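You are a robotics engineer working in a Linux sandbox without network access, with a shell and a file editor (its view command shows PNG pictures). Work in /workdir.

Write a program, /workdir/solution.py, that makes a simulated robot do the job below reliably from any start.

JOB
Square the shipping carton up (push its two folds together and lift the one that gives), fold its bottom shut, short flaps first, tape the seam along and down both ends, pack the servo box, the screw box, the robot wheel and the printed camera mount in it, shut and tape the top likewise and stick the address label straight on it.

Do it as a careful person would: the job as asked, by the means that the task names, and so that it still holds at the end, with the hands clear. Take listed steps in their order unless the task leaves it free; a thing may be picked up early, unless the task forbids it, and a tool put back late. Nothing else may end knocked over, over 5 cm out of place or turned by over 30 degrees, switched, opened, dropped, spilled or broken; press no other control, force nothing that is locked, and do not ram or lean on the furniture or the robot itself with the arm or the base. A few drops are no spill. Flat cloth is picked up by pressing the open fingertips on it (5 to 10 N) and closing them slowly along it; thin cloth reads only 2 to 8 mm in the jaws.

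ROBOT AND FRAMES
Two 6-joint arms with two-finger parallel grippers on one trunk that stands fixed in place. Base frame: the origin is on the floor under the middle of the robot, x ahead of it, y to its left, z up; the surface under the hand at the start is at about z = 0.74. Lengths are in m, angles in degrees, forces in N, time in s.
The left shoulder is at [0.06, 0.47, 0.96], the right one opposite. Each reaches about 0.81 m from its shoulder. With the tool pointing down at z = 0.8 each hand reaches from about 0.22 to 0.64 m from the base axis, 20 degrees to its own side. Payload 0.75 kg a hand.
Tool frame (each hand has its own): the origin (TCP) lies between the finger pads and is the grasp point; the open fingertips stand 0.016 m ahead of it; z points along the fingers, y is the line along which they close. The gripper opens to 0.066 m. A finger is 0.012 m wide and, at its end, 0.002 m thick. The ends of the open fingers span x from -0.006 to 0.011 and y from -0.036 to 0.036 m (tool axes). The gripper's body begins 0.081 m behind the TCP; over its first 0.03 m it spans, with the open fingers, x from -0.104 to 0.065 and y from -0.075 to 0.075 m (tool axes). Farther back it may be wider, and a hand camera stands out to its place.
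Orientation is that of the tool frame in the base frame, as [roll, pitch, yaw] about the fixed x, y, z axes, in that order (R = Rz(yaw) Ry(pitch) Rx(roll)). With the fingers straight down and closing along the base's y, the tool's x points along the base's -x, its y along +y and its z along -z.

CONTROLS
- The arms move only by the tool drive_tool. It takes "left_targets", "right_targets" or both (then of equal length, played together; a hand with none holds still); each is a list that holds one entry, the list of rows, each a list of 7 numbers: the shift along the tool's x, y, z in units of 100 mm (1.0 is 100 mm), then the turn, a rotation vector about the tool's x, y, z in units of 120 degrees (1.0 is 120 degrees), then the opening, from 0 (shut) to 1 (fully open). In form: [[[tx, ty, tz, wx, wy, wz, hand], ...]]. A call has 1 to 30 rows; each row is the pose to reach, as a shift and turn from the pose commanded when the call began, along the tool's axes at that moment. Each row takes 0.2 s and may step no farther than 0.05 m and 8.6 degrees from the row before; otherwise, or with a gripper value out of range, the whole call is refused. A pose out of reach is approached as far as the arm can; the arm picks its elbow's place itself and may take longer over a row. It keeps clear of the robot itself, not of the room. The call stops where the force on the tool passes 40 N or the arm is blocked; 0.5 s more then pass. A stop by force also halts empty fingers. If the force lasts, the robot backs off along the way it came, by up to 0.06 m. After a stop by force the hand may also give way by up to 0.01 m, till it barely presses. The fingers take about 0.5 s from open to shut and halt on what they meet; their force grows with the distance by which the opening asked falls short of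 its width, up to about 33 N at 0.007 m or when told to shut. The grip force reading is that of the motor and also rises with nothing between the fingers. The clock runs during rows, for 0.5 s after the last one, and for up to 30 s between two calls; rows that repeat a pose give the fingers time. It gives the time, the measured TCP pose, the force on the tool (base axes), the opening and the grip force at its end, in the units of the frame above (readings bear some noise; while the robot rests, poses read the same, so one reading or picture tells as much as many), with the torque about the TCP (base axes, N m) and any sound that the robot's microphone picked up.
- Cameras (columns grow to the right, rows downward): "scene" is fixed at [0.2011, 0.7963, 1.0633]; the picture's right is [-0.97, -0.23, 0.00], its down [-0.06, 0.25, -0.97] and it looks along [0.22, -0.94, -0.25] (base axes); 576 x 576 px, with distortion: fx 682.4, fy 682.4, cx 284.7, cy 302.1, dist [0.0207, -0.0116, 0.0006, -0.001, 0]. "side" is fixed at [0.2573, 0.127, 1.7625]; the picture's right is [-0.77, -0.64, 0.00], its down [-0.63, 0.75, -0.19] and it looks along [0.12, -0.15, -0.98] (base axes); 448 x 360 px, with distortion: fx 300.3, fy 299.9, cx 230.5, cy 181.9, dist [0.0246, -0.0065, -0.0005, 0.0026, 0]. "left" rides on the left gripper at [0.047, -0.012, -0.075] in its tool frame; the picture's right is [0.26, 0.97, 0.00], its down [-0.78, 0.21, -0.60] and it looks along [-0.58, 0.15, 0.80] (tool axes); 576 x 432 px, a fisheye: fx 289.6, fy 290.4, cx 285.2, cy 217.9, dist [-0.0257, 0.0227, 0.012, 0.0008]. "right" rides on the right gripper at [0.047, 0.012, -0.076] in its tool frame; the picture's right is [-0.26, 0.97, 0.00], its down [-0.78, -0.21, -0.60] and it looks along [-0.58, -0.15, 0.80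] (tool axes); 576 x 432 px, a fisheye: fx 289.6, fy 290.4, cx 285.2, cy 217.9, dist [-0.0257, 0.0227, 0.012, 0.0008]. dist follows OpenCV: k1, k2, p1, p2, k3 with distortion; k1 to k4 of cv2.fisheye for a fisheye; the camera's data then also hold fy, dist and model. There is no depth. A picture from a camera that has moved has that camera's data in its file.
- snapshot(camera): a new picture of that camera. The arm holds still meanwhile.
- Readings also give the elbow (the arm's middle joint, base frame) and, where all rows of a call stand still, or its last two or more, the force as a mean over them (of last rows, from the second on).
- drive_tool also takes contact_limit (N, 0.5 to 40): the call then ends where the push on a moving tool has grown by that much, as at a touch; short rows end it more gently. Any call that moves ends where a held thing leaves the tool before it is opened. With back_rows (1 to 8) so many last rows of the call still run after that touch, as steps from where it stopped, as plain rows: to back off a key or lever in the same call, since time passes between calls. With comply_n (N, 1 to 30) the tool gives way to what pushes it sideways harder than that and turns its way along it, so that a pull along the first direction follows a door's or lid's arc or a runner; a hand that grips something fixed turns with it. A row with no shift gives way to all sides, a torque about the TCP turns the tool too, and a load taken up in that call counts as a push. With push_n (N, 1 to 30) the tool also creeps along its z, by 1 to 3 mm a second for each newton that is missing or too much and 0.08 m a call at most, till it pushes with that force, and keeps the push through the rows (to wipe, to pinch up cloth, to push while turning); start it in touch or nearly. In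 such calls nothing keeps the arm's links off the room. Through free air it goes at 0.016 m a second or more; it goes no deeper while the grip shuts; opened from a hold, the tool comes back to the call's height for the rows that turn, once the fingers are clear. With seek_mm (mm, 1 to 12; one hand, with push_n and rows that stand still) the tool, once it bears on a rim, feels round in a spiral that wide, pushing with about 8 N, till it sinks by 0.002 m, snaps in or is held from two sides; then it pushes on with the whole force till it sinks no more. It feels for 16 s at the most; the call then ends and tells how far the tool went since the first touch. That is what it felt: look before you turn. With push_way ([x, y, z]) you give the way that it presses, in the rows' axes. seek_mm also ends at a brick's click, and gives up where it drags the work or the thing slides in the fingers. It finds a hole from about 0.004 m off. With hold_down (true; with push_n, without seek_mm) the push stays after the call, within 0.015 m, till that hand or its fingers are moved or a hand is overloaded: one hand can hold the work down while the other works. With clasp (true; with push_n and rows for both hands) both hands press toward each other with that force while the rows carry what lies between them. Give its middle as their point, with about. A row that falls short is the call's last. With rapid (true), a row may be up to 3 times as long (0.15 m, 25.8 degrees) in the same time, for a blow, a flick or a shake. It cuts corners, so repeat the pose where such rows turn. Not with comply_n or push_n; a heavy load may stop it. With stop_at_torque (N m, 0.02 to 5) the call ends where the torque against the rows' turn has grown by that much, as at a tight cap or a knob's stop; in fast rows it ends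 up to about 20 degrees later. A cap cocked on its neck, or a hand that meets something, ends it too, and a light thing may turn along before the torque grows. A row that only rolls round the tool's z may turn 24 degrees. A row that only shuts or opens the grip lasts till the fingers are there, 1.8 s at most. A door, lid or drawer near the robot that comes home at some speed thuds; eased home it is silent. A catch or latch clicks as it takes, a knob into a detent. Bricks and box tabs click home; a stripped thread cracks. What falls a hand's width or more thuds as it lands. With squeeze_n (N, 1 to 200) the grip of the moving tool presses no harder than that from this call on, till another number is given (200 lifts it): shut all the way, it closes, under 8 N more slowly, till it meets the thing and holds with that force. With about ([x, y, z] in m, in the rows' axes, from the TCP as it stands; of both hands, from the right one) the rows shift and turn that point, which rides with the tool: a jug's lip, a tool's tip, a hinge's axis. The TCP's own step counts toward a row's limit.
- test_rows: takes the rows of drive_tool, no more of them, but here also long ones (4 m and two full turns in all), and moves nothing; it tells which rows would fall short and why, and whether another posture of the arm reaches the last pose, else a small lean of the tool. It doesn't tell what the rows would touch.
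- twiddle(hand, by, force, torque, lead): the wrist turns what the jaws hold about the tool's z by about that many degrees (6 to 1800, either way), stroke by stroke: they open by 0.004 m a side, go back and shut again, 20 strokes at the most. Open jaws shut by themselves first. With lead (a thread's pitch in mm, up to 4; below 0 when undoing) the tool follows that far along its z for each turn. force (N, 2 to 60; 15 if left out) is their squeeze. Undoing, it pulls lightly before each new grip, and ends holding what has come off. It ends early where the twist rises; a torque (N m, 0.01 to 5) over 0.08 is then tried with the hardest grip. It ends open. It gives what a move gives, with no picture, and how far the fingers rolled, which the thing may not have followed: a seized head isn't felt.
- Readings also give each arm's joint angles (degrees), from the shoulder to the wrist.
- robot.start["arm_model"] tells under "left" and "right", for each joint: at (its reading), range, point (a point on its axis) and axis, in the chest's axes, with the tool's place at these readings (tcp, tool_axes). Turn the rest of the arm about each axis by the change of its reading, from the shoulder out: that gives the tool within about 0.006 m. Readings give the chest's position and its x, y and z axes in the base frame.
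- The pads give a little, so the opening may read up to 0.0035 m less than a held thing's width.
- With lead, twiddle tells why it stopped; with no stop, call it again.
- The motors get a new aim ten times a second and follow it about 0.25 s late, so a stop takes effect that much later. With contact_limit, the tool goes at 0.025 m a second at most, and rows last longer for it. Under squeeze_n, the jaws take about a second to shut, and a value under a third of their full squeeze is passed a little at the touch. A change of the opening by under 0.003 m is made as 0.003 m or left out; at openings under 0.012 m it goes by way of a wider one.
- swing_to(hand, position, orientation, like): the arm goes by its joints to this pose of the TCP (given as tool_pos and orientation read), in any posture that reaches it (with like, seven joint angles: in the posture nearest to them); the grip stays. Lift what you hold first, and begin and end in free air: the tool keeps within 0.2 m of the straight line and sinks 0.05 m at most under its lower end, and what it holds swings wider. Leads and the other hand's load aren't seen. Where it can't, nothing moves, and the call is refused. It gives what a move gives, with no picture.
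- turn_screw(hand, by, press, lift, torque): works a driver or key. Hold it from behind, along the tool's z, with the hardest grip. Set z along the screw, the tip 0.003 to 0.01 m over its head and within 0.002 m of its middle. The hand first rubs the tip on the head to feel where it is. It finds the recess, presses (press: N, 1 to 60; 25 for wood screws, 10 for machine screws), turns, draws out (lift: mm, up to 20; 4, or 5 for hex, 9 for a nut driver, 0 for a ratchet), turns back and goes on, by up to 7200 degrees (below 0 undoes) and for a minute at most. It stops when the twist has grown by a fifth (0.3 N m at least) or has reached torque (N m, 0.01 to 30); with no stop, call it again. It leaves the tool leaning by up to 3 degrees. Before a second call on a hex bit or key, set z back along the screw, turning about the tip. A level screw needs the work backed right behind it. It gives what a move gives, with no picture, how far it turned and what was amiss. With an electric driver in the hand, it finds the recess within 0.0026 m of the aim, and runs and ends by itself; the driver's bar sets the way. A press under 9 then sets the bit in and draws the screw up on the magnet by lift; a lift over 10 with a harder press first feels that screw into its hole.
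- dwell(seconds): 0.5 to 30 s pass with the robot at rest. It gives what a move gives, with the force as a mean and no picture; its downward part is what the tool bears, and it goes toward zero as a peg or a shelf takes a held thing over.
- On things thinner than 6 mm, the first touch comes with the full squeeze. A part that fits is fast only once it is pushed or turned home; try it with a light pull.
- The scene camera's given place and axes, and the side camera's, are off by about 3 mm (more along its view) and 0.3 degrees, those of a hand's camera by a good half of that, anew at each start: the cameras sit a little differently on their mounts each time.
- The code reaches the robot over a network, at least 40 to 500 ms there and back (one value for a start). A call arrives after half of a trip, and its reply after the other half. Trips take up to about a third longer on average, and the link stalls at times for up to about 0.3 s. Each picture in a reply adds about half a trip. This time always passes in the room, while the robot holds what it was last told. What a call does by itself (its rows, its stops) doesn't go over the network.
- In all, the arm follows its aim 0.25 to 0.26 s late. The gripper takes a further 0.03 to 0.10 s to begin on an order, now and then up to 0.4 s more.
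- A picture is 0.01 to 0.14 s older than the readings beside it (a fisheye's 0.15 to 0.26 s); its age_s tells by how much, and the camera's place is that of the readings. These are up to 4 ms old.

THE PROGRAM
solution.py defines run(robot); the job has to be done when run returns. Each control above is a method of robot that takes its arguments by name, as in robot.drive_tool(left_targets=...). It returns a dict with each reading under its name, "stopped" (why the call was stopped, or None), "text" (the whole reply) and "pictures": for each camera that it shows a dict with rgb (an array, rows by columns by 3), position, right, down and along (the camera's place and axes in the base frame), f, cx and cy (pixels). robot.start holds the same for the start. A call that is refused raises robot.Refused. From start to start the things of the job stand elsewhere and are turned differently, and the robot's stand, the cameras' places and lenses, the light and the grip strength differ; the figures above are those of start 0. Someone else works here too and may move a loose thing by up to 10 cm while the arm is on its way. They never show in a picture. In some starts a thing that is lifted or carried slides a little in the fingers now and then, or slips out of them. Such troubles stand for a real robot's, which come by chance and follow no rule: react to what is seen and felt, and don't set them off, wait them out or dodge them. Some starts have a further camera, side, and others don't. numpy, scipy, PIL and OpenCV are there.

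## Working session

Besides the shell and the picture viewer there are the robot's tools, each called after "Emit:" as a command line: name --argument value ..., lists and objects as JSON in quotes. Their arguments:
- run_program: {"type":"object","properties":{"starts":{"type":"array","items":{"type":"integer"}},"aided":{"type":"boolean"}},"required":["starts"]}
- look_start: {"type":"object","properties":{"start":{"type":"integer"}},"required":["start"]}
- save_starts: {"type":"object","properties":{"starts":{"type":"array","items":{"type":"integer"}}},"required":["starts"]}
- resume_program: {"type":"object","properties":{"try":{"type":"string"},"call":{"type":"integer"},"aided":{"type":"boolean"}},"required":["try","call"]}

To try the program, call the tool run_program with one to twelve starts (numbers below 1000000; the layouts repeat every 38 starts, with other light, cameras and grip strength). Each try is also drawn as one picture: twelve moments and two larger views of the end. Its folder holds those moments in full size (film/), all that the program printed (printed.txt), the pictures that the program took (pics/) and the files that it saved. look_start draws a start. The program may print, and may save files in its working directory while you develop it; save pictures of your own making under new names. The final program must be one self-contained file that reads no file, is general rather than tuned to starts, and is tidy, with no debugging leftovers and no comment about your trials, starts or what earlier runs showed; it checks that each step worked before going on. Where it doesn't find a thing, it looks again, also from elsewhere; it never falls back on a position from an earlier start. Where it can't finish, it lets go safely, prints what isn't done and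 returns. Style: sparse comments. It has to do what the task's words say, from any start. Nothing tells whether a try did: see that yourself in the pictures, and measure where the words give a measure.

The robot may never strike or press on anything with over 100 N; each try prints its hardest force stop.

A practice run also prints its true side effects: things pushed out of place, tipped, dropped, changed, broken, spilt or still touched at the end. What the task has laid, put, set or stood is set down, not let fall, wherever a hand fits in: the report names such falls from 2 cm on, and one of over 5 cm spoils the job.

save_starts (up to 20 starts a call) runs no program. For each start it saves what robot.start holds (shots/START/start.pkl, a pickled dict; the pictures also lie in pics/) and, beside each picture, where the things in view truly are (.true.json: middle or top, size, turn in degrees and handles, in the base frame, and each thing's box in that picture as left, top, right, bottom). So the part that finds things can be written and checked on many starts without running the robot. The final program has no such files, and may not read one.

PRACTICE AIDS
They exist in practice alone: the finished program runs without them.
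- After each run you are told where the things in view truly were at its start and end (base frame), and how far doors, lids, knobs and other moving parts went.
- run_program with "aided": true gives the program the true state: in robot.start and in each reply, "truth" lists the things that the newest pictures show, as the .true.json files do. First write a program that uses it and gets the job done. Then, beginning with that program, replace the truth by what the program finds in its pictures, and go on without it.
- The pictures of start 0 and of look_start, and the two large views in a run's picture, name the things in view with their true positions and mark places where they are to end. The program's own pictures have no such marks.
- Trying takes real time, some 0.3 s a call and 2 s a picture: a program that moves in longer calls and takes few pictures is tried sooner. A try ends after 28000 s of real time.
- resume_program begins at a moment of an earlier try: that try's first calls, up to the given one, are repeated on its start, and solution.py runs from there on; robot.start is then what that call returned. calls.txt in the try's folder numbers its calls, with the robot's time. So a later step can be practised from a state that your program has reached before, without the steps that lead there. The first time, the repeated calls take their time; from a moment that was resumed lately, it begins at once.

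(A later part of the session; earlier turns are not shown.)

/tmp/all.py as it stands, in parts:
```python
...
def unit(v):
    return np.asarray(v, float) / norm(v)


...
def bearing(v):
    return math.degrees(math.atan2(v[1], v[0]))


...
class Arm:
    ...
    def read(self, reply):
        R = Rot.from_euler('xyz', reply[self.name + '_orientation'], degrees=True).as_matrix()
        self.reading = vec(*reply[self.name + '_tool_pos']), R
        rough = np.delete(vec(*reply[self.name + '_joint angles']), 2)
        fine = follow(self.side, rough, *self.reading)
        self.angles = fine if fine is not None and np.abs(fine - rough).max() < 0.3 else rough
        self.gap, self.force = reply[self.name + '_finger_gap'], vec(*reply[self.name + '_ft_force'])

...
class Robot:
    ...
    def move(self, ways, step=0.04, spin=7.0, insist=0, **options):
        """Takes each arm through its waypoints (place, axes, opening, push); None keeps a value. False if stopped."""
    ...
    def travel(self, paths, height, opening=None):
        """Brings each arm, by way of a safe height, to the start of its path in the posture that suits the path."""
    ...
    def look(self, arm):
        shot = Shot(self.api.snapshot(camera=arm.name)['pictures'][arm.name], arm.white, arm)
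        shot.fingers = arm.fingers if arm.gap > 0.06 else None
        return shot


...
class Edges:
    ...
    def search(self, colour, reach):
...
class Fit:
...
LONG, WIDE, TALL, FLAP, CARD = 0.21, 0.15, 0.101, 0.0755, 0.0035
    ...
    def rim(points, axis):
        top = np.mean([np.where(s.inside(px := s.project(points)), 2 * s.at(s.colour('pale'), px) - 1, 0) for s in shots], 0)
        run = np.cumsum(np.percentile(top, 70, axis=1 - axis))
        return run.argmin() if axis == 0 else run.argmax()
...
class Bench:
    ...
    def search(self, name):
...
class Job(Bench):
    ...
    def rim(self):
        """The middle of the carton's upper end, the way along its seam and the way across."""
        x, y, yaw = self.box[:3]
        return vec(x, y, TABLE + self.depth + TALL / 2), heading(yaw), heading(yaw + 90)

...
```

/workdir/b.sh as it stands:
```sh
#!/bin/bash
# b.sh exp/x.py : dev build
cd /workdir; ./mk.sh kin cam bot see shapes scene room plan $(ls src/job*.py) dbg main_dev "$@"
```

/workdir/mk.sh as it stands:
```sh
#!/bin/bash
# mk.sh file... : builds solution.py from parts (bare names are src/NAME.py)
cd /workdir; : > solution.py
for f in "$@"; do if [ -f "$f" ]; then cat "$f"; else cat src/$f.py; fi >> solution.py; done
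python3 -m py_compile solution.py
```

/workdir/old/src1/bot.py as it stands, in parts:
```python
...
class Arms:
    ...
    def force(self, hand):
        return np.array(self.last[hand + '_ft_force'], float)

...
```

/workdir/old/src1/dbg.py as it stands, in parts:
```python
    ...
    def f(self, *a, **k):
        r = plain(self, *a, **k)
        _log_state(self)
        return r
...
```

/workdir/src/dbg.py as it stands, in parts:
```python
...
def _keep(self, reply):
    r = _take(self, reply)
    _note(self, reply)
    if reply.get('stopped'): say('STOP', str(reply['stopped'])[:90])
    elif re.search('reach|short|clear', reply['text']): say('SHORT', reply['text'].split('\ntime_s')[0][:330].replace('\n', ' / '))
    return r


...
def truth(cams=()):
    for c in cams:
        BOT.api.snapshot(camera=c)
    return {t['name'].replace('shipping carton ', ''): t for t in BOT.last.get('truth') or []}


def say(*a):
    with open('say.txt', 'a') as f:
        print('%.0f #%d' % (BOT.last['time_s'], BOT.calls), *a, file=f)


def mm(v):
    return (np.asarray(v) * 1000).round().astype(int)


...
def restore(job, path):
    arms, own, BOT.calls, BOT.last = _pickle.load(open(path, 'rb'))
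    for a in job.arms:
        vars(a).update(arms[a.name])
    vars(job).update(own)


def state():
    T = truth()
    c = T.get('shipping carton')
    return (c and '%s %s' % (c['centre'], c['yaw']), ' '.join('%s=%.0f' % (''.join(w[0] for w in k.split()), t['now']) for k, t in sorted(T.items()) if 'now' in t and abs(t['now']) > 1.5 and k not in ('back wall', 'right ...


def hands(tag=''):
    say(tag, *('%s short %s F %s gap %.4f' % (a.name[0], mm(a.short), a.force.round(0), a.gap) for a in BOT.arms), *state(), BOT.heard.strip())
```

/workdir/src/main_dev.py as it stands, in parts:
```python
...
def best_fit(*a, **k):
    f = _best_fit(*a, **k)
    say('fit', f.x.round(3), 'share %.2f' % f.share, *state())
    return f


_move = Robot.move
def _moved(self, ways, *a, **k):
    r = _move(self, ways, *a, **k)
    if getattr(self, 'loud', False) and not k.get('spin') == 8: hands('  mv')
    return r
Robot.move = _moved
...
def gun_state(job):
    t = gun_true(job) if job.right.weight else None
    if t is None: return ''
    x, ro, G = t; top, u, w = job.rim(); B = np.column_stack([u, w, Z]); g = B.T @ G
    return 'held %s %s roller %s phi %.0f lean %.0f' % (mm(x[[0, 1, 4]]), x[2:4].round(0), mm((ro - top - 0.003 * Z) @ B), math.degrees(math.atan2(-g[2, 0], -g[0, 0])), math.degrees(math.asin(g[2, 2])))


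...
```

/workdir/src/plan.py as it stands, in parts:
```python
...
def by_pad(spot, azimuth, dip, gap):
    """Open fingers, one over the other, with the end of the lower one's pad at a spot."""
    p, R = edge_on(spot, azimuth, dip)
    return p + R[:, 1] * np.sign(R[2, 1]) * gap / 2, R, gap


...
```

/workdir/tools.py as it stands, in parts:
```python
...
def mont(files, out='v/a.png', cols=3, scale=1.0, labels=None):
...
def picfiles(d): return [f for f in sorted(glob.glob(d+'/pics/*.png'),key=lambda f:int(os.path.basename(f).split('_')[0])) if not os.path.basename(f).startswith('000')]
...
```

```bash
cd /workdir && grep SHORT runs/058_start2/say.txt | head -4; echo; sed -n '/MARK stood/,$p' runs/058_start5/say.txt | cut -c1-210 | sed 's/gap 0.0/g/g' | head -14; echo; sed -n '/MARK stood/,$p' runs/058_start1/say.txt | grep -v "gap 0.066.*gap 0.066.*lbf=[0-9]* lw=[0-9]* rbf=[0-9]* $" | sed 's/gap 0.0/g/g; s/short //g; s/  */ /g; s/\. / /g' | cut -c1-230
```

```text
111 #52 SHORT time_s: 110.7 / left_tool_pos: [0.3015, 0.3603, 1.0462] / left_orientation: [178.9, 6.4, 156.5] / left_ft_force: [5.1, -2.6, 1.1] / left_ft_torque: [-0.08, -0.19, 0.06] / left_finger_gap: 0.066 / left_gripper_force: 0.0 / left_joint angles: [25.4, -21.8, 0.0, 114.9, -1.3, 80.7, 2.0] / left_elbow: [0.0089, 0.4941, 1.2611] / right_tool_pos: [0.3883
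112 #53 SHORT time_s: 111.8 / left_tool_pos: [0.3014, 0.3604, 1.0461] / left_orientation: [178.9, 6.3, 156.5] / left_ft_force: [5.1, -2.9, 1.9] / left_ft_torque: [-0.04, -0.15, -0.01] / left_finger_gap: 0.066 / left_gripper_force: 0.1 / left_joint angles: [25.4, -21.8, 0.0, 114.9, -1.3, 80.7, 2.0] / left_elbow: [0.0089, 0.4941, 1.2611] / right_tool_pos: [0.388
113 #54 SHORT time_s: 112.8 / left_tool_pos: [0.3012, 0.3605, 1.046] / left_orientation: [178.9, 6.3, 156.5] / left_ft_force: [4.7, -3.2, 1.2] / left_ft_torque: [-0.02, -0.16, 0.07] / left_finger_gap: 0.066 / left_gripper_force: 0.1 / left_joint angles: [25.4, -21.8, 0.0, 114.9, -1.3, 80.7, 2.0] / left_elbow: [0.0089, 0.4941, 1.2611] / right_tool_pos: [0.3884,
130 #62 SHORT time_s: 129.6 / left_tool_pos: [0.3013, 0.3616, 1.0469] / left_orientation: [179.3, 6.3, 156.5] / left_ft_force: [5.7, -3.1, 2.3] / left_ft_torque: [-0.01, -0.19, 0.04] / left_finger_gap: 0.066 / left_gripper_force: 0.1 / left_joint angles: [24.9, -22.0, 0.0, 114.8, -0.9, 80.9, 1.5] / left_elbow: [0.008, 0.4938, 1.26] / right_tool_pos: [0.3867, -

134 #88 MARK stood
140 #90   mv  l short [-1  0  0] F [ 0. -0.  3.] g300 r short [ 0 -1  0] F [2. 1. 3.] g297 [0.277, -0.12, 0.866] -81.0 lw=81 
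144 #91 STOP stopped in row 16 (left hand): the held thing left the tool; the commanded pose is now the
146 #92   mv  l short [ -8   1 -13] F [ 4. -3.  8.] g129 r short [-11  -5 -21] F [ 5.  3. 21.] g178 [0.278, -0.106, 0.865] -41.0 fbf=-26 lbf=-36 lw=30 rbf=-19 
152 #94   mv  l short [ 2 -1 -8] F [ 2. -2. -4.] g297 r short [ 1  0 -5] F [ 0.  1. -6.] g304 [0.302, -0.147, 0.866] -49.0 fbf=-12 lbf=-16 lw=66 rbf=-6 
152 #94 fold_short [0.302, -0.147, 0.866] -49.0 fbf=-12 lbf=-16 lw=66 rbf=-6
156 #97 fit [  0.374  -0.13  -51.488  65.055 -10.234  -5.23   -3.277 -13.494] share 0.74 [0.302, -0.147, 0.866] -49.0 fbf=-12 ftf=-5 lbf=-16 lw=66 rbf=-6
162 #101 fit [  0.377  -0.13  -49.558  64.019 -11.54   -5.99   -1.436 -13.982] share 0.81 [0.302, -0.147, 0.866] -49.0 fbf=-12 ftf=-5 lbf=-16 lw=66 rbf=-6
168 #103   mv  l short [ -1   1 -14] F [ 0. -2.  6.] g297 r short [-2 -1 -9] F [15.  4.  1.] g297 [0.302, -0.147, 0.866] -49.0 fbf=-12 lbf=-15 lw=66 rbf=-6 
169 #104   mv  l short [ -1   3 -14] F [-1. -0. 14.] g284 r short [0 0 2] F [2. 1. 4.] g297 [0.302, -0.147, 0.866] -49.0 fbf=-12 lbf=-14 lw=66 rbf=-6 
174 #105   mv  l short [-16   4 -36] F [ 10. -12.  19.] g119 r short [  7 -12  -9] F [-4.  5. 14.] g182 [0.293, -0.111, 0.866] -47.0 fbf=-12 ftf=-9 lbf=36 lw=88 rbf=-32 
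180 #107   mv  l short [ 2  2 -5] F [ 2. -2. -4.] g300 r short [ 1 -2 -1] F [-12.  -5.  -5.] g304 [0.301, -0.127, 0.866] -43.0 fbf=-12 lbf=12 lw=84 rbf=-16 
180 #107 fold_short [0.301, -0.127, 0.866] -43.0 fbf=-12 lbf=12 lw=84 rbf=-16
184 #110 fit [  0.363  -0.084 -44.222  80.689 -12.29  -13.758  -0.698  11.24 ] share 0.70 [0.301, -0.127, 0.866] -43.0 fbf=-12 lbf=12 lw=84 rbf=-16

139 #86 MARK stood
145 #88 mv l [-1 0 -1] F [ 0 -0 4.] g296 r [-1 0 -1] F [ 0 -0 4.] g302 [0.294, -0.111, 0.866] -82.0 lw=78 
150 #89 mv l [ 3 11 -21] F [ 4 -12 19.] g158 r [ 0 -2 -1] F [2 3 4.] g161 [0.294, -0.131, 0.867] -86.0 lbf=97 lw=92 rbf=117 
155 #91 mv l [1 1 1] F [ 3 -5 -2.] g302 r [0 0 1] F [ 0 0 -4.] g297 [0.294, -0.122, 0.866] -87.0 lbf=55 lw=90 rbf=68 
155 #91 fold_[0.294, -0.122, 0.866] -87.0 lbf=55 lw=90 rbf=68
159 #94 fit [ 0.369 -0.122 -87.311 89.92 2.793 66.743 -3.885 55.645] share 0.80 [0.294, -0.122, 0.866] -87.0 lbf=55 lw=90 rbf=68
168 #97 mv l [ 1 -2 -1] F [ 6 -2 1.] g659 r [-2 1 1] F [-0 0 3.] g657 [0.294, -0.122, 0.866] -87.0 lbf=55 lw=90 rbf=68 
169 #98 mv l [ 1 -2 -1] F [ 5 -2 2.] g659 r [-2 1 -1] F [1 0 6.] g656 [0.294, -0.121, 0.866] -87.0 lbf=55 rbf=115 
171 #99 mv l [ 2 -2 -1] F [ 5 -2 2.] g659 r [ 0 -1 1] F [ 7 6 -0.] g131 [0.289, -0.121, 0.867] -86.0 lbf=55 rbf=155 
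178 #101 mv l [ 2 -2 -1] F [ 4 -2 1.] g659 r [-1 0 0] F [ 3 1 -4.] g660 [0.289, -0.122, 0.866] -86.0 lbf=55 lw=89 rbf=91 
178 #101 crease [0.289, -0.122, 0.866] -86.0 lbf=55 lw=89 rbf=91
181 #103 mv l [ 3 -2 0] F [ 2 -2 0.] g659 r [0 0 0] F [11 16 2.] g660 [0.289, -0.122, 0.866] -86.0 lbf=55 lw=89 rbf=91 
183 #104 mv l [ 3 -2 0] F [ 2 -1 1.] g659 r [ 0 -2 -2] F [0 1 7.] g659 [0.289, -0.122, 0.866] -86.0 lbf=115 lw=89 rbf=91 
185 #105 mv l [ 3 -2 -1] F [ 2 -2 -0.] g659 r [-1 0 -1] F [ -8 -12 0.] g136 [0.291, -0.121, 0.867] -86.0 lbf=153 lw=88 rbf=91 
192 #107 mv l [ 3 -2 -1] F [ 3 -1 1.] g659 r [-1 -1 1] F [-6 -9 -3.] g657 [0.291, -0.12, 0.866] -86.0 lbf=89 lw=88 rbf=90 
192 #107 crease [0.291, -0.12, 0.866] -86.0 lbf=89 lw=88 rbf=90
195 #110 fit [ 0.364 -0.122 -85.369 88.135 4.726 90.389 -5.208 88.876] share 0.77 [0.291, -0.12, 0.866] -86.0 lbf=89 lw=88 rbf=90
200 #112 mv l [ 4 0 -1] F [ 0 -2 4.] g659 r [0 0 1] F [1 1 4.] g656 [0.291, -0.12, 0.866] -86.0 lbf=89 lw=88 rbf=90 
200 #113 mv l [-1 1 -1] F [-5 10 -1.] g658 r [0 0 2] F [-2 -0 1.] g656 [0.291, -0.12, 0.866] -86.0 lbf=89 lw=88 rbf=90 
201 #114 mv l [-1 1 1] F [-9 13 -0.] g653 r [-5 5 0] F [16 4 0.] g651 [0.293, -0.114, 0.866] -97.0 bbf=11 fbf=12 lbf=89 lw=92 rbf=90 
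202 #115 mv l [-1 0 0] F [-10 13 0.] g651 r [-7 7 0] F [16 4 1.] g649 [0.294, -0.111, 0.866] -100.0 bbf=18 fbf=18 lbf=89 lw=92 rbf=90 
203 #116 mv l [ 6 3 -4] F [-11 12 4.] g647 r [-6 6 -3] F [17 3 4.] g647 [0.292, -0.113, 0.866] -99.0 bbf=26 fbf=23 lbf=89 lw=92 rbf=90 
204 #117 mv l [ 3 3 -7] F [-6 -2 8.] g648 r [ 1 -1 1] F [14 2 3.] g647 [0.293, -0.112, 0.866] -99.0 bbf=50 fbf=35 lbf=89 lw=92 rbf=90 
205 #118 mv l [-6 -2 -2] F [-2 -4 8.] g652 r [ 4 -2 1] F [14 2 4.] g651 [0.293, -0.103, 0.866] -99.0 bbf=64 fbf=61 lbf=89 lw=89 rbf=90 
206 #119 mv l [-7 -2 -3] F [-0 -4 9.] g658 r [ 5 -4 -1] F [ 3 -2 9.] g657 [0.293, -0.102, 0.866] -99.0 bbf=73 fbf=72 lbf=89 lw=89 rbf=90 
208 #121 mv l [ 6 3 -6] F [ 2 -3 13.] g659 r [ 1 -4 -4] F [ 2 0 15.] g660 [0.298, -0.101, 0.866] -99.0 bbf=90 btf=4 fbf=90 ftf=-3 lbf=90 lw=89 rbf=90 
217 #123 mv l [ 0 -2 10] F [ 1 -1 -6.] g659 r [-2 0 3] F [-10 -5 -4.] g657 [0.297, -0.099, 0.866] -99.0 bbf=52 btf=2 fbf=52 lbf=90 lw=87 rbf=90 
217 #123 fold_long [0.297, -0.099, 0.866] -99.0 bbf=52 btf=2 fbf=52 lbf=90 lw=87 rbf=90
220 #126 fit [ 0.372 -0.118 -99.305 88.506 51.934 83.401 53.372 88.816] share 0.82 [0.297, -0.099, 0.866] -99.0 bbf=52 fbf=52 lbf=90 lw=87 rbf=90
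220 #126 MARK folded
224 #128 mv l [-2 -2 2] F [ 1 -2 3.] g659 r [-1 2 2] F [4 4 2.] g657 [0.297, -0.099, 0.866] -99.0 bbf=52 btf=2 fbf=52 lbf=90 lw=87 rbf=90 
224 #129 mv l [2 2 2] F [-8 10 -2.] g659 r [-1 2 2] F [4 4 3.] g657 [0.297, -0.099, 0.866] -99.0 bbf=52 fbf=52 lbf=90 lw=87 rbf=90 
225 #130 mv l [1 0 0] F [ 12 -13 1.] g659 r [-1 2 2] F [4 4 2.] g657 [0.297, -0.099, 0.866] -99.0 bbf=52 fbf=52 lbf=90 lw=87 rbf=90 
227 #131 mv l [-1 0 -5] F [ 2 -1 12.] g650 r [-1 2 2] F [3 3 2.] g657 [0.296, -0.099, 0.866] -99.0 bbf=84 fbf=86 lbf=90 lw=87 rbf=90 
227 #131 hold_shut [0.296, -0.099, 0.866] -99.0 bbf=84 fbf=86 lbf=90 lw=87 rbf=90
232 #134 mv l [-1 0 -4] F [ 2 -2 11.] g650 r [0 0 0] F [ 0 -0 3.] g497 [0.296, -0.099, 0.866] -99.0 bbf=86 fbf=87 lbf=90 lw=87 rbf=90 
233 #135 mv l [-1 0 -4] F [ 2 -1 12.] g650 r [ 0 -1 0] F [-5 -1 4.] g497 [0.296, -0.099, 0.866] -99.0 bbf=86 fbf=87 lbf=90 lw=87 rbf=90 
234 #136 mv l [-1 0 -4] F [ 2 -1 10.] g650 r [-1 -1 1] F [-5 -1 2.] g217 [0.296, -0.099, 0.866] -99.0 bbf=87 fbf=88 lbf=90 lw=87 rbf=90 
238 #137 mv l [ 0 0 -3] F [ 2 -1 10.] g650 r [1 0 4] F [-12 -2 -7.] g217 [0.296, -0.099, 0.866] -99.0 bbf=87 fbf=88 lbf=90 lw=87 rbf=90 
240 #138 mv l [ 0 0 -3] F [ 1 0 11.] g650 r [1 0 4] F [-9 -1 -8.] g218 [0.296, -0.099, 0.866] -99.0 bbf=88 fbf=88 lbf=90 lw=87 rbf=90 
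240 #139 mv l [ 0 0 -3] F [ 0 -1 11.] g650 r [1 0 4] F [-6 -0 -5.] g219 [0.296, -0.099, 0.866] -99.0 bbf=88 fbf=88 lbf=90 lw=87 rbf=90 
242 #140 mv l [ 0 0 -3] F [ 1 -1 11.] g650 r [0 0 4] F [-7 -0 -6.] g219 [0.296, -0.099, 0.866] -99.0 bbf=88 fbf=88 lbf=90 lw=87 rbf=90 
243 #141 mv l [ 0 0 -3] F [ 1 -1 11.] g650 r [0 0 3] F [-8 -0 -5.] g217 [0.296, -0.099, 0.866] -99.0 bbf=88 fbf=88 lbf=90 lw=87 rbf=90 
244 #142 mv held [-4 -7 6] [-6 1.] roller [ 312 208 -119] phi 90 lean 5 l [ 0 0 -3] F [ 0 -1 10.] g650 r [0 0 3] F [-10 -1 -7.] g217 [0.296, -0.099, 0.866] -99.0 bbf=88 fbf=89 lbf=90 lw=87 rbf=90 
244 #142 take_gun [0.296, -0.099, 0.866] -99.0 bbf=88 fbf=89 lbf=90 lw=87 rbf=90
244 #142 MARK gun
246 #146 see_gun held [-9 -4 5] [-5 1.] roller [15 26 77] phi 52 lean 4 l [-1 0 -3] F [ 1 0 10.] g651 r [0 2 6] F [9 4 1.] g217 [0.296, -0.099, 0.866] -99.0 bbf=88 fbf=89 lbf=90 lw=87 rbf=90 
248 #147 mv held [-9 -5 5] [-5 0.] roller [-9 -2 30] phi 56 lean -1 l [-1 0 -2] F [-0 -0 10.] g651 r [0 3 7] F [-7 -3 -9.] g217 [0.295, -0.099, 0.866] -99.0 bbf=88 fbf=89 lbf=90 lw=87 rbf=90 
249 #148 mv held [-9 -5 5] [-5 1.] roller [-17 2 42] phi 55 lean 0 l [-1 0 -2] F [ 1 0 10.] g652 r [-1 0 -3] F [ 4 0 -7.] g217 [0.295, -0.099, 0.866] -99.0 bbf=88 fbf=89 lbf=90 lw=87 rbf=90 
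250 #149 mv held [-9 -5 5] [-5 1.] roller [-17 1 42] phi 55 lean 0 l [-1 0 -2] F [-0 1 9.] g651 r [ 0 0 -3] F [9 2 3.] g217 [0.295, -0.099, 0.866] -99.0 bbf=89 fbf=89 lbf=90 lw=87 rbf=90 
250 #152 see_gun held [-9 -5 5] [-5 1.] roller [-17 1 42] phi 55 lean 0 l [-1 0 -2] F [-0 1 9.] g651 r [ 0 0 -3] F [9 2 3.] g217 [0.295, -0.099, 0.866] -99.0 bbf=89 fbf=89 lbf=90 lw=87 rbf=90 
251 #153 mv held [-9 -5 5] [-5 1.] roller [-17 -2 26] phi 55 lean -0 l [ 0 0 -2] F [ 0 0 11.] g651 r [-1 -2 2] F [10 4 2.] g217 [0.295, -0.099, 0.866] -99.0 bbf=89 fbf=89 lbf=90 lw=87 rbf=90 
252 #154 mv held [-9 -5 5] [-5 1.] roller [-15 2 28] phi 55 lean 0 l [ 0 0 -2] F [ 1 -1 10.] g651 r [0 0 0] F [10 4 1.] g217 [0.295, -0.099, 0.866] -99.0 bbf=89 fbf=89 lbf=90 lw=87 rbf=90 
253 #155 mv held [-9 -5 5] [-5 1.] roller [-14 2 15] phi 55 lean 1 l [ 0 0 -2] F [0 0 9.] g651 r [ 1 -1 0] F [10 4 2.] g217 [0.295, -0.099, 0.866] -99.0 bbf=89 fbf=89 lbf=90 lw=87 rbf=90 
255 #156 mv held [-8 -5 4] [-5 -4.] roller [ 4 0 11] phi 51 lean 2 l [ 0 0 -1] F [ 0 -0 9.] g655 r [ 4 -4 -10] F [5 2 8.] g224 [0.295, -0.099, 0.866] -99.0 bbf=90 fbf=90 lbf=90 lw=87 rbf=90 heard: rip
256 #157 mv held [-8 -5 4] [-6 -5.] roller [23 3 12] phi 51 lean 2 l [ 0 0 -1] F [ 1 -1 10.] g655 r [ 3 -6 -9] F [6 4 6.] g224 [0.295, -0.099, 0.866] -99.0 bbf=90 fbf=90 lbf=90 lw=87 rbf=90 heard: rip
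257 #158 mv held [-8 -5 3] [-5 -5.] roller [43 1 12] phi 50 lean 1 l [ 0 0 -1] F [-0 0 9.] g655 r [ 3 -5 -9] F [7 3 6.] g224 [0.295, -0.099, 0.866] -99.0 bbf=90 fbf=90 lbf=90 lw=87 rbf=90 
258 #159 mv held [-7 -6 3] [-5 -6.] roller [60 1 11] phi 47 lean 1 l [ 0 0 -1] F [ 1 -0 9.] g655 r [ 2 -5 -8] F [6 2 6.] g227 [0.295, -0.099, 0.866] -99.0 bbf=90 fbf=90 lbf=90 lw=87 rbf=90 heard: rip
260 #160 mv held [-8 -6 3] [-6 -6.] roller [77 5 11] phi 39 lean 2 l [ 0 0 -1] F [ 0 -1 10.] g655 r [ 1 -6 -10] F [6 1 7.] g227 [0.295, -0.099, 0.866] -99.0 bbf=90 fbf=90 lbf=90 lw=87 rbf=90 heard: rip
262 #161 mv held [-8 -6 3] [-6 -6.] roller [89 9 12] phi 25 lean 2 l [ 0 0 -1] F [ 0 -1 10.] g655 r [-3 -6 -9] F [ 2 2 10.] g229 [0.295, -0.099, 0.866] -99.0 bbf=90 fbf=90 lbf=90 lw=87 rbf=90 heard: rip
263 #162 mv held [-9 -7 2] [-5 -6.] roller [100 9 10] phi 14 lean 3 l [ 0 0 -1] F [ 1 -0 10.] g655 r [ -2 -4 -10] F [ 1 -0 11.] g233 [0.295, -0.099, 0.866] -99.0 bbf=90 fbf=90 lbf=90 lw=87 rbf=90 
264 #163 mv held [-10 -7 2] [-6 1.] roller [106 6 10] phi 6 lean -0 l [ 0 0 -1] F [-1 3 10.] g655 r [0 0 0] F [ 0 -1 -2.] g218 [0.295, -0.099, 0.866] -99.0 bbf=90 fbf=90 lbf=90 lw=87 rbf=90 
266 #164 mv held [-11 -7 2] [-6 1.] roller [115 3 6] phi 5 lean -0 l [ 0 0 -1] F [-0 3 10.] g655 r [ 0 -2 1] F [-4 4 -2.] g217 [0.295, -0.099, 0.866] -99.0 bbf=90 fbf=90 lbf=90 lw=87 rbf=90 
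267 #165 mv held [-11 -6 2] [-6 1.] roller [118 2 -6] phi 4 lean -0 l [ 0 0 -1] F [ 0 2 10.] g655 r [ 1 -3 0] F [-4 4 -1.] g217 [0.295, -0.099, 0.866] -99.0 bbf=90 fbf=90 lbf=90 lw=87 rbf=90 
268 #166 mv held [-11 -7 2] [-6 1.] roller [118 1 -23] phi 4 lean -0 l [ 0 0 -1] F [-0 3 9.] g655 r [ 1 -3 1] F [-5 4 -1.] g217 [0.295, -0.099, 0.866] -99.0 bbf=90 fbf=90 lbf=90 lw=87 rbf=90 
269 #167 mv held [-11 -7 2] [-6 1.] roller [118 0 -41] phi 4 lean -0 l [ 0 0 -1] F [0 1 9.] g655 r [ 1 -3 1] F [-3 2 0.] g217 [0.295, -0.099, 0.866] -99.0 bbf=90 fbf=90 lbf=90 lw=87 rbf=90 
270 #168 mv held [-10 -7 2] [-6 1.] roller [119 0 -63] phi 4 lean -0 l [ 0 0 -1] F [ 1 3 10.] g655 r [ 1 -3 1] F [-2 3 0.] g217 [0.295, -0.099, 0.866] -99.0 bbf=90 fbf=90 lbf=90 lw=87 rbf=90 
271 #169 mv held [-11 -7 2] [-6 1.] roller [134 5 -57] phi 5 lean -0 l [ 0 0 -1] F [-1 1 9.] g655 r [0 0 1] F [ 1 -1 -10.] g217 [0.295, -0.099, 0.866] -99.0 bbf=90 fbf=90 lbf=90 lw=87 rbf=90 
273 #170 mv held [-8 -5 5] [-7 1.] roller [141 6 -44] phi 53 lean 1 l [ 0 0 -1] F [ 1 2 10.] g655 r [1 1 4] F [ 2 -1 -7.] g217 [0.295, -0.099, 0.866] -99.0 bbf=90 fbf=90 lbf=90 lw=87 rbf=90 
274 #171 mv held [-8 -6 5] [-6 1.] roller [138 6 -38] phi 52 lean 1 l [ 0 0 -1] F [ 1 2 10.] g655 r [-1 -1 -1] F [-6 1 -8.] g217 [0.295, -0.099, 0.866] -99.0 bbf=90 fbf=90 lbf=90 lw=87 rbf=90 
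275 #172 mv held [-9 -6 5] [-6 1.] roller [130 7 -36] phi 54 lean 1 l [ 0 0 -1] F [ 1 1 10.] g655 r [-1 0 -2] F [-7 0 -8.] g217 [0.295, -0.099, 0.866] -99.0 bbf=90 fbf=90 lbf=90 lw=87 rbf=90 
276 #173 mv held [-9 -6 5] [-6 1.] roller [125 6 -36] phi 54 lean 1 l [ 0 0 -1] F [ 1 2 10.] g655 r [ 0 -1 -2] F [-5 -1 -7.] g217 [0.295, -0.099, 0.866] -99.0 bbf=90 fbf=90 lbf=90 lw=87 rbf=90 
277 #174 mv held [-8 -5 5] [-6 1.] roller [123 6 -37] phi 54 lean 1 l [ 0 0 -1] F [ 1 2 10.] g655 r [ 0 -2 -1] F [-7 -2 -7.] g217 [0.295, -0.099, 0.866] -99.0 bbf=90 fbf=90 lbf=90 lw=87 rbf=90 
277 #175 mv held [-8 -6 5] [-6 2.] roller [121 6 -37] phi 54 lean 1 l [ 0 0 -1] F [ 1 2 10.] g655 r [-1 -2 -1] F [-4 -2 -6.] g217 [0.295, -0.099, 0.866] -99.0 bbf=90 fbf=90 lbf=90 lw=87 rbf=90 
278 #176 mv held [-8 -5 5] [-6 1.] roller [120 6 -37] phi 54 lean 1 l [ 0 0 -1] F [2 0 9.] g655 r [-1 -1 -1] F [-6 -4 -6.] g218 [0.295, -0.099, 0.866] -99.0 bbf=90 fbf=90 lbf=90 lw=87 rbf=90 heard: snap
280 #177 mv held [-8 -6 4] [-6 1.] roller [171 7 -26] phi 55 lean 1 l [ 1 0 -1] F [ 0 2 10.] g655 r [ 0 1 -1] F [ 2 1 -9.] g218 [0.295, -0.099, 0.866] -99.0 bbf=90 fbf=90 lbf=90 lw=87 rbf=90 
282 #178 mv held [-8 -7 5] [-6 2.] roller [174 6 -27] phi 56 lean 1 l [ 0 -1 0] F [ 3 -4 -4.] g659 r [ 0 1 -2] F [ 2 0 -7.] g218 [0.295, -0.099, 0.866] -98.0 bbf=90 fbf=90 lbf=90 lw=87 rbf=90 
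282 #178 tape [0.295, -0.099, 0.866] -98.0 bbf=90 fbf=90 lbf=90 lw=87 rbf=90
289 #181 mv l [ 0 -1 -3] F [ 6 -6 -1.] g659 r [-1 -1 0] F [ 0 -1 7.] g218 [0.295, -0.099, 0.866] -98.0 bbf=90 fbf=90 lbf=90 lw=87 rbf=90 
290 #182 mv l [-1 -1 -3] F [ 5 -6 -2.] g659 r [-1 -1 0] F [ 0 -0 7.] g217 [0.295, -0.099, 0.866] -98.0 bbf=90 fbf=90 lbf=90 lw=87 rbf=90 
291 #183 mv l [-1 -1 -4] F [ 6 -6 -1.] g659 r [ 0 -2 2] F [-0 -1 4.] g497 [0.295, -0.099, 0.866] -98.0 bbf=90 fbf=90 lbf=90 lw=87 rbf=90 
292 #184 mv l [-1 -1 -4] F [ 3 -5 0.] g659 r [ 0 0 -1] F [ 1 -0 -6.] g497 [0.295, -0.099, 0.866] -98.0 bbf=90 fbf=90 lbf=90 lw=87 rbf=90 
292 #184 lay_gun [0.295, -0.099, 0.866] -98.0 bbf=90 fbf=90 lbf=90 lw=87 rbf=90
296 #187 fit [ 0.37 -0.117 -99.241 88.49 87.696 82.448 89.041 100.319] share 0.79 [0.295, -0.099, 0.866] -98.0 bbf=90 fbf=90 lbf=90 lw=87 rbf=90
296 #187 MARK taped
```

```bash
cd /workdir && python - <<'E'
s=open('src/dbg.py').read()
s=s.replace("reply['text'].split('\\ntime_s')[0][:330].replace('\\n', ' / '))","*[l[:200] for l in reply['text'].split('\\n') if re.search('reach|short|clear', l)])")
open('src/dbg.py','w').write(s)
s=open('src/main_dev.py').read()
s=s.replace("""    say(tag, *('%s short %s F %s gap %.4f' % (a.name[0], mm(a.short), a.force.round(0), a.gap) for a in BOT.arms), *state(), BOT.heard.strip())""","")
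open('src/main_dev.py','w').write(s)
s=open('src/dbg.py').read()
s=s.replace("""    say(tag, *('%s short %s F %s gap %.4f' % (a.name[0], mm(a.short), a.force.round(0), a.gap) for a in BOT.arms), *state(), BOT.heard.strip())""",
"""    c, parts = state()
    say(tag, *('%s %s F %s g%.0f' % (a.name[0], iv(a.short * 1000), iv(a.force), a.gap * 1000) for a in getattr(BOT, 'moved', BOT.arms)),
        *((c, parts) if (c, parts) != getattr(BOT, 'said', 0) else ()), BOT.heard.strip()[7:])
    BOT.said = c, parts


def iv(v):
    return ','.join('%d' % round(x) for x in v)""")
s=s.replace("'%s %s' % (c['centre'], c['yaw'])","'(%s %.0f)' % (iv(np.array(c['centre']) * 1000), c['yaw'])")
open('src/dbg.py','w').write(s)
s=open('src/main_dev.py').read()
s=s.replace("    r = _move(self, ways, *a, **k)\n","    r = _move(self, ways, *a, **k)\n    self.moved = list(ways)\n").replace("hands('  mv')","hands('')")
s=s.replace("""'held %s %s roller %s phi %.0f lean %.0f' % (mm(x[[0, 1, 4]]), x[2:4].round(0), mm((ro - top - 0.003 * Z) @ B),""","""'held %s %s ro %s phi %.0f/%.0f' % (iv(x[[0, 1, 4]] * 1000), iv(x[2:4]), iv((ro - top - 0.003 * Z) @ B * 1000),""")
s=s.replace("say('fit', f.x.round(3),","say('fit', iv(f.x * np.r_[1000, 1000, np.ones(len(f.x) - 2)]),")
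open('src/main_dev.py','w').write(s)
E
cat > exp/r2.py <<'E'


def run(robot):
    job = Job(robot); restore(job, '/workdir/runs/058_start5/ck_stood.pkl')
    bot, left, right = job.bot, job.left, job.right
    truth(['scene']); say(job.box)
    self = job
    def at(arm, inward, height, gap=0.03, force=0.0):
        way = u * arm.side
        spot = top - (LONG / 2 - inward) * way + height * Z - (0.015 + (90 - self.box[3]) / 1000 * arm.side * (inward < 0.03)) * w
        return (*by_pad(spot, bearing(way), 53, gap), force * unit(height * way - inward * Z))
    top, u, w = self.rim()
    arc = ((-0.035, 0.056), (-0.004, 0.056, 0.03, 1), (0.002, 0.055, 0.03, 1.5), (0.008, 0.054, 0.03, 2), (0.015, 0.052, 0.03, 2.5), (0.022, 0.05, 0.03, 3), (0.031, 0.042, 0.028, 3.5), (0.04, 0.034, 0.026, 4))
    paths = {arm: [at(arm, *point) for point in arc] for arm in self.arms}
    self.bot.travel({arm: [at(arm, -0.04, 0.1)] + path for arm, path in paths.items()}, self.height, 0.03)
    bot.loud = True
    for k in range(len(arc)):
        bot.move({arm: path[k:k + 1] for arm, path in paths.items()}, step=0.012)
        if k in (1, 4): bot.look(left); bot.look(right); truth(['scene'])
E
./b.sh exp/r2.py
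```

```text
(no output)
```

Emit:
resume_program --try "058_start5" --call 88 --aided true

```text
start 5: the program ran to its end; ended at 148 s after 16 calls; force stops 0; side effects: order left bottom is still touched; order right bottom is still touched; picture: runs/059_start5/film.png
truly, at the start (base frame, m): shipping carton middle [0.351, -0.098, 0.742], turned -63.0 degrees; servo box middle [0.302, 0.077, 0.754], turned -64.0 degrees; shipping carton inside top [0.311, -0.118, 0.818], turned -63.0 degrees; screw box middle [0.346, 0.168, 0.756], turned 28.0 degrees; robot wheel middle [0.354, 0.271, 0.751], turned -15.0 degrees; printed camera mount middle [0.504, 0.011, 0.757], turned 105.0 degrees; address label middle [0.511, 0.219, 0.815], turned -106.0 degrees; label feeder middle [0.536, 0.212, 0.777], turned -106.0 degrees; shipping carton left bottom flap middle [0.262, -0.109, 0.748], turned to 0.0 degrees (shut 90.0, open 0.0); shipping carton front bottom flap middle [0.272, -0.138, 0.742], turned to 0.0 degrees (shut 90.0, open 0.0); shipping carton left top flap middle [0.414, -0.033, 0.748], turned to 0.0 degrees (shut 90.0, open 0.0); shipping carton left wall middle [0.338, -0.071, 0.748], turned to 2.0 degrees (shut 90.0, open 0.0); shipping carton back bottom flap middle [0.339, -0.272, 0.751], turned to 0.0 degrees (shut 90.0, open 0.0); shipping carton front top flap middle [0.43, -0.058, 0.742], turned to 0.0 degrees (shut 90.0, open 0.0); shipping carton back wall middle [0.418, -0.232, 0.751], turned to 178.0 degrees (shut 90.0, open 0.0); shipping carton back top flap middle [0.498, -0.192, 0.751], turned to 0.0 degrees (shut 90.0, open 0.0)
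truly, at the end (base frame, m): shipping carton middle [0.272, -0.132, 0.866], turned -81.0 degrees; servo box middle [0.258, 0.225, 0.754], turned -179.0 degrees; shipping carton inside top [0.348, -0.121, 0.911], turned -81.0 degrees; screw box middle [0.384, 0.166, 0.756], turned 1.0 degrees; robot wheel middle [0.354, 0.271, 0.751], turned -15.0 degrees; printed camera mount middle [0.504, 0.011, 0.757], turned 105.0 degrees; address label middle [0.511, 0.219, 0.815], turned -106.0 degrees; shipping carton left bottom flap middle [0.335, -0.046, 0.94], turned to 46.4 degrees (shut 90.0, open 0.0); shipping carton right bottom flap middle [0.362, -0.202, 0.939], turned to 48.1 degrees (shut 90.0, open 0.0); shipping carton front bottom flap middle [0.271, -0.132, 0.955], turned to -1.1 degrees (shut 90.0, open 0.0); shipping carton back bottom flap middle [0.425, -0.117, 0.955], turned to -1.0 degrees (shut 90.0, open 0.0); shipping carton left wall middle [0.332, -0.019, 0.866], turned to 86.8 degrees (shut 90.0, open 0.0); shipping carton right wall middle [0.364, -0.23, 0.866], turned to 86.8 degrees (shut 90.0, open 0.0); shipping carton back wall middle [0.425, -0.117, 0.866], turned to 93.2 degrees (shut 90.0, open 0.0); shipping carton left top flap middle [0.332, -0.019, 0.782], turned to 0.0 degrees (shut 90.0, open 0.0); shipping carton right top flap middle [0.364, -0.23, 0.782], turned to -0.0 degrees (shut 90.0, open 0.0)
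truly, parts that move: shipping carton left bottom flap turns from 90 (shut) to 0 (open) degrees: 0 at the start, 0 to 46.4 on the way, 46.4 at the end; shipping carton front bottom flap turns from 90 (shut) to 0 (open) degrees: 0 at the start, -1.1 to 0.2 on the way, -1.1 at the end; shipping carton left top flap turns from 90 (shut) to 0 (open) degrees: 0 at the start, 0 to 0 on the way, 0 at the end; shipping carton left wall turns from 90 (shut) to 0 (open) degrees: 2 at the start, 2 to 135 on the way, 86.8 at the end; shipping carton back bottom flap turns from 90 (shut) to 0 (open) degrees: 0 at the start, -9.5 to 0.2 on the way, -1 at the end; shipping carton front top flap turns from 90 (shut) to 0 (open) degrees: 0 at the start, 0 to 1.4 on the way, 1.4 at the end; shipping carton back wall turns from 90 (shut) to 0 (open) degrees: 178 at the start, 45 to 178 on the way, 93.2 at the end; shipping carton back top flap turns from 90 (shut) to 0 (open) degrees: 0 at the start, 0 to 0 on the way, 0 at the end
```

```bash
cd /workdir && cat runs/059_start5/say.txt; python - <<'E'
from tools import *
f=picfiles('runs/059_start5')[-6:]; g=picfiles('runs/058_start1')
mont([f[0],f[1],f[2],g[-3],g[-2],g[-1]],cols=3,scale=0.75)
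E
```

```text
134 #89 [  0.3554  -0.1242 -81.5823  80.3337   1.2859   1.3504  -0.3405   2.7744]
141 #91   l 0,1,1 F 0,0,3 g30 r 0,0,0 F 1,0,4 g30 (277,-120,866 -81) lw=81 
142 #92   l 0,2,-1 F -5,7,-2 g30 r 1,0,1 F -6,-3,-2 g30 (273,-127,866 -78) lw=81 
143 #96   l 0,0,-1 F -5,9,-1 g30 r 0,1,-1 F -6,-5,-1 g30 (274,-127,866 -78) lbf=4 lw=81 rbf=5 
144 #97   l 0,0,-1 F -6,10,-1 g30 r -1,2,-1 F -5,-6,0 g30 (274,-127,866 -78) lbf=9 lw=81 rbf=9 
145 #98   l -1,-1,-1 F -6,12,0 g30 r -3,3,-1 F -5,-8,2 g30 (275,-127,866 -78) lbf=15 lw=81 rbf=15 
146 #102   l -2,-1,-1 F -5,13,0 g30 r -4,4,-1 F -6,-8,-1 g30 (275,-128,866 -78) lbf=22 lw=81 rbf=21 
147 #103   l 4,2,-3 F -6,10,3 g28 r -3,2,-3 F 10,0,5 g27 (272,-132,866 -81) lbf=34 lw=86 rbf=34 
148 #104   l 4,2,-4 F -7,10,2 g27 r -3,1,-2 F 2,-2,6 g27 (272,-132,866 -81) lbf=46 lw=87 rbf=47 
```

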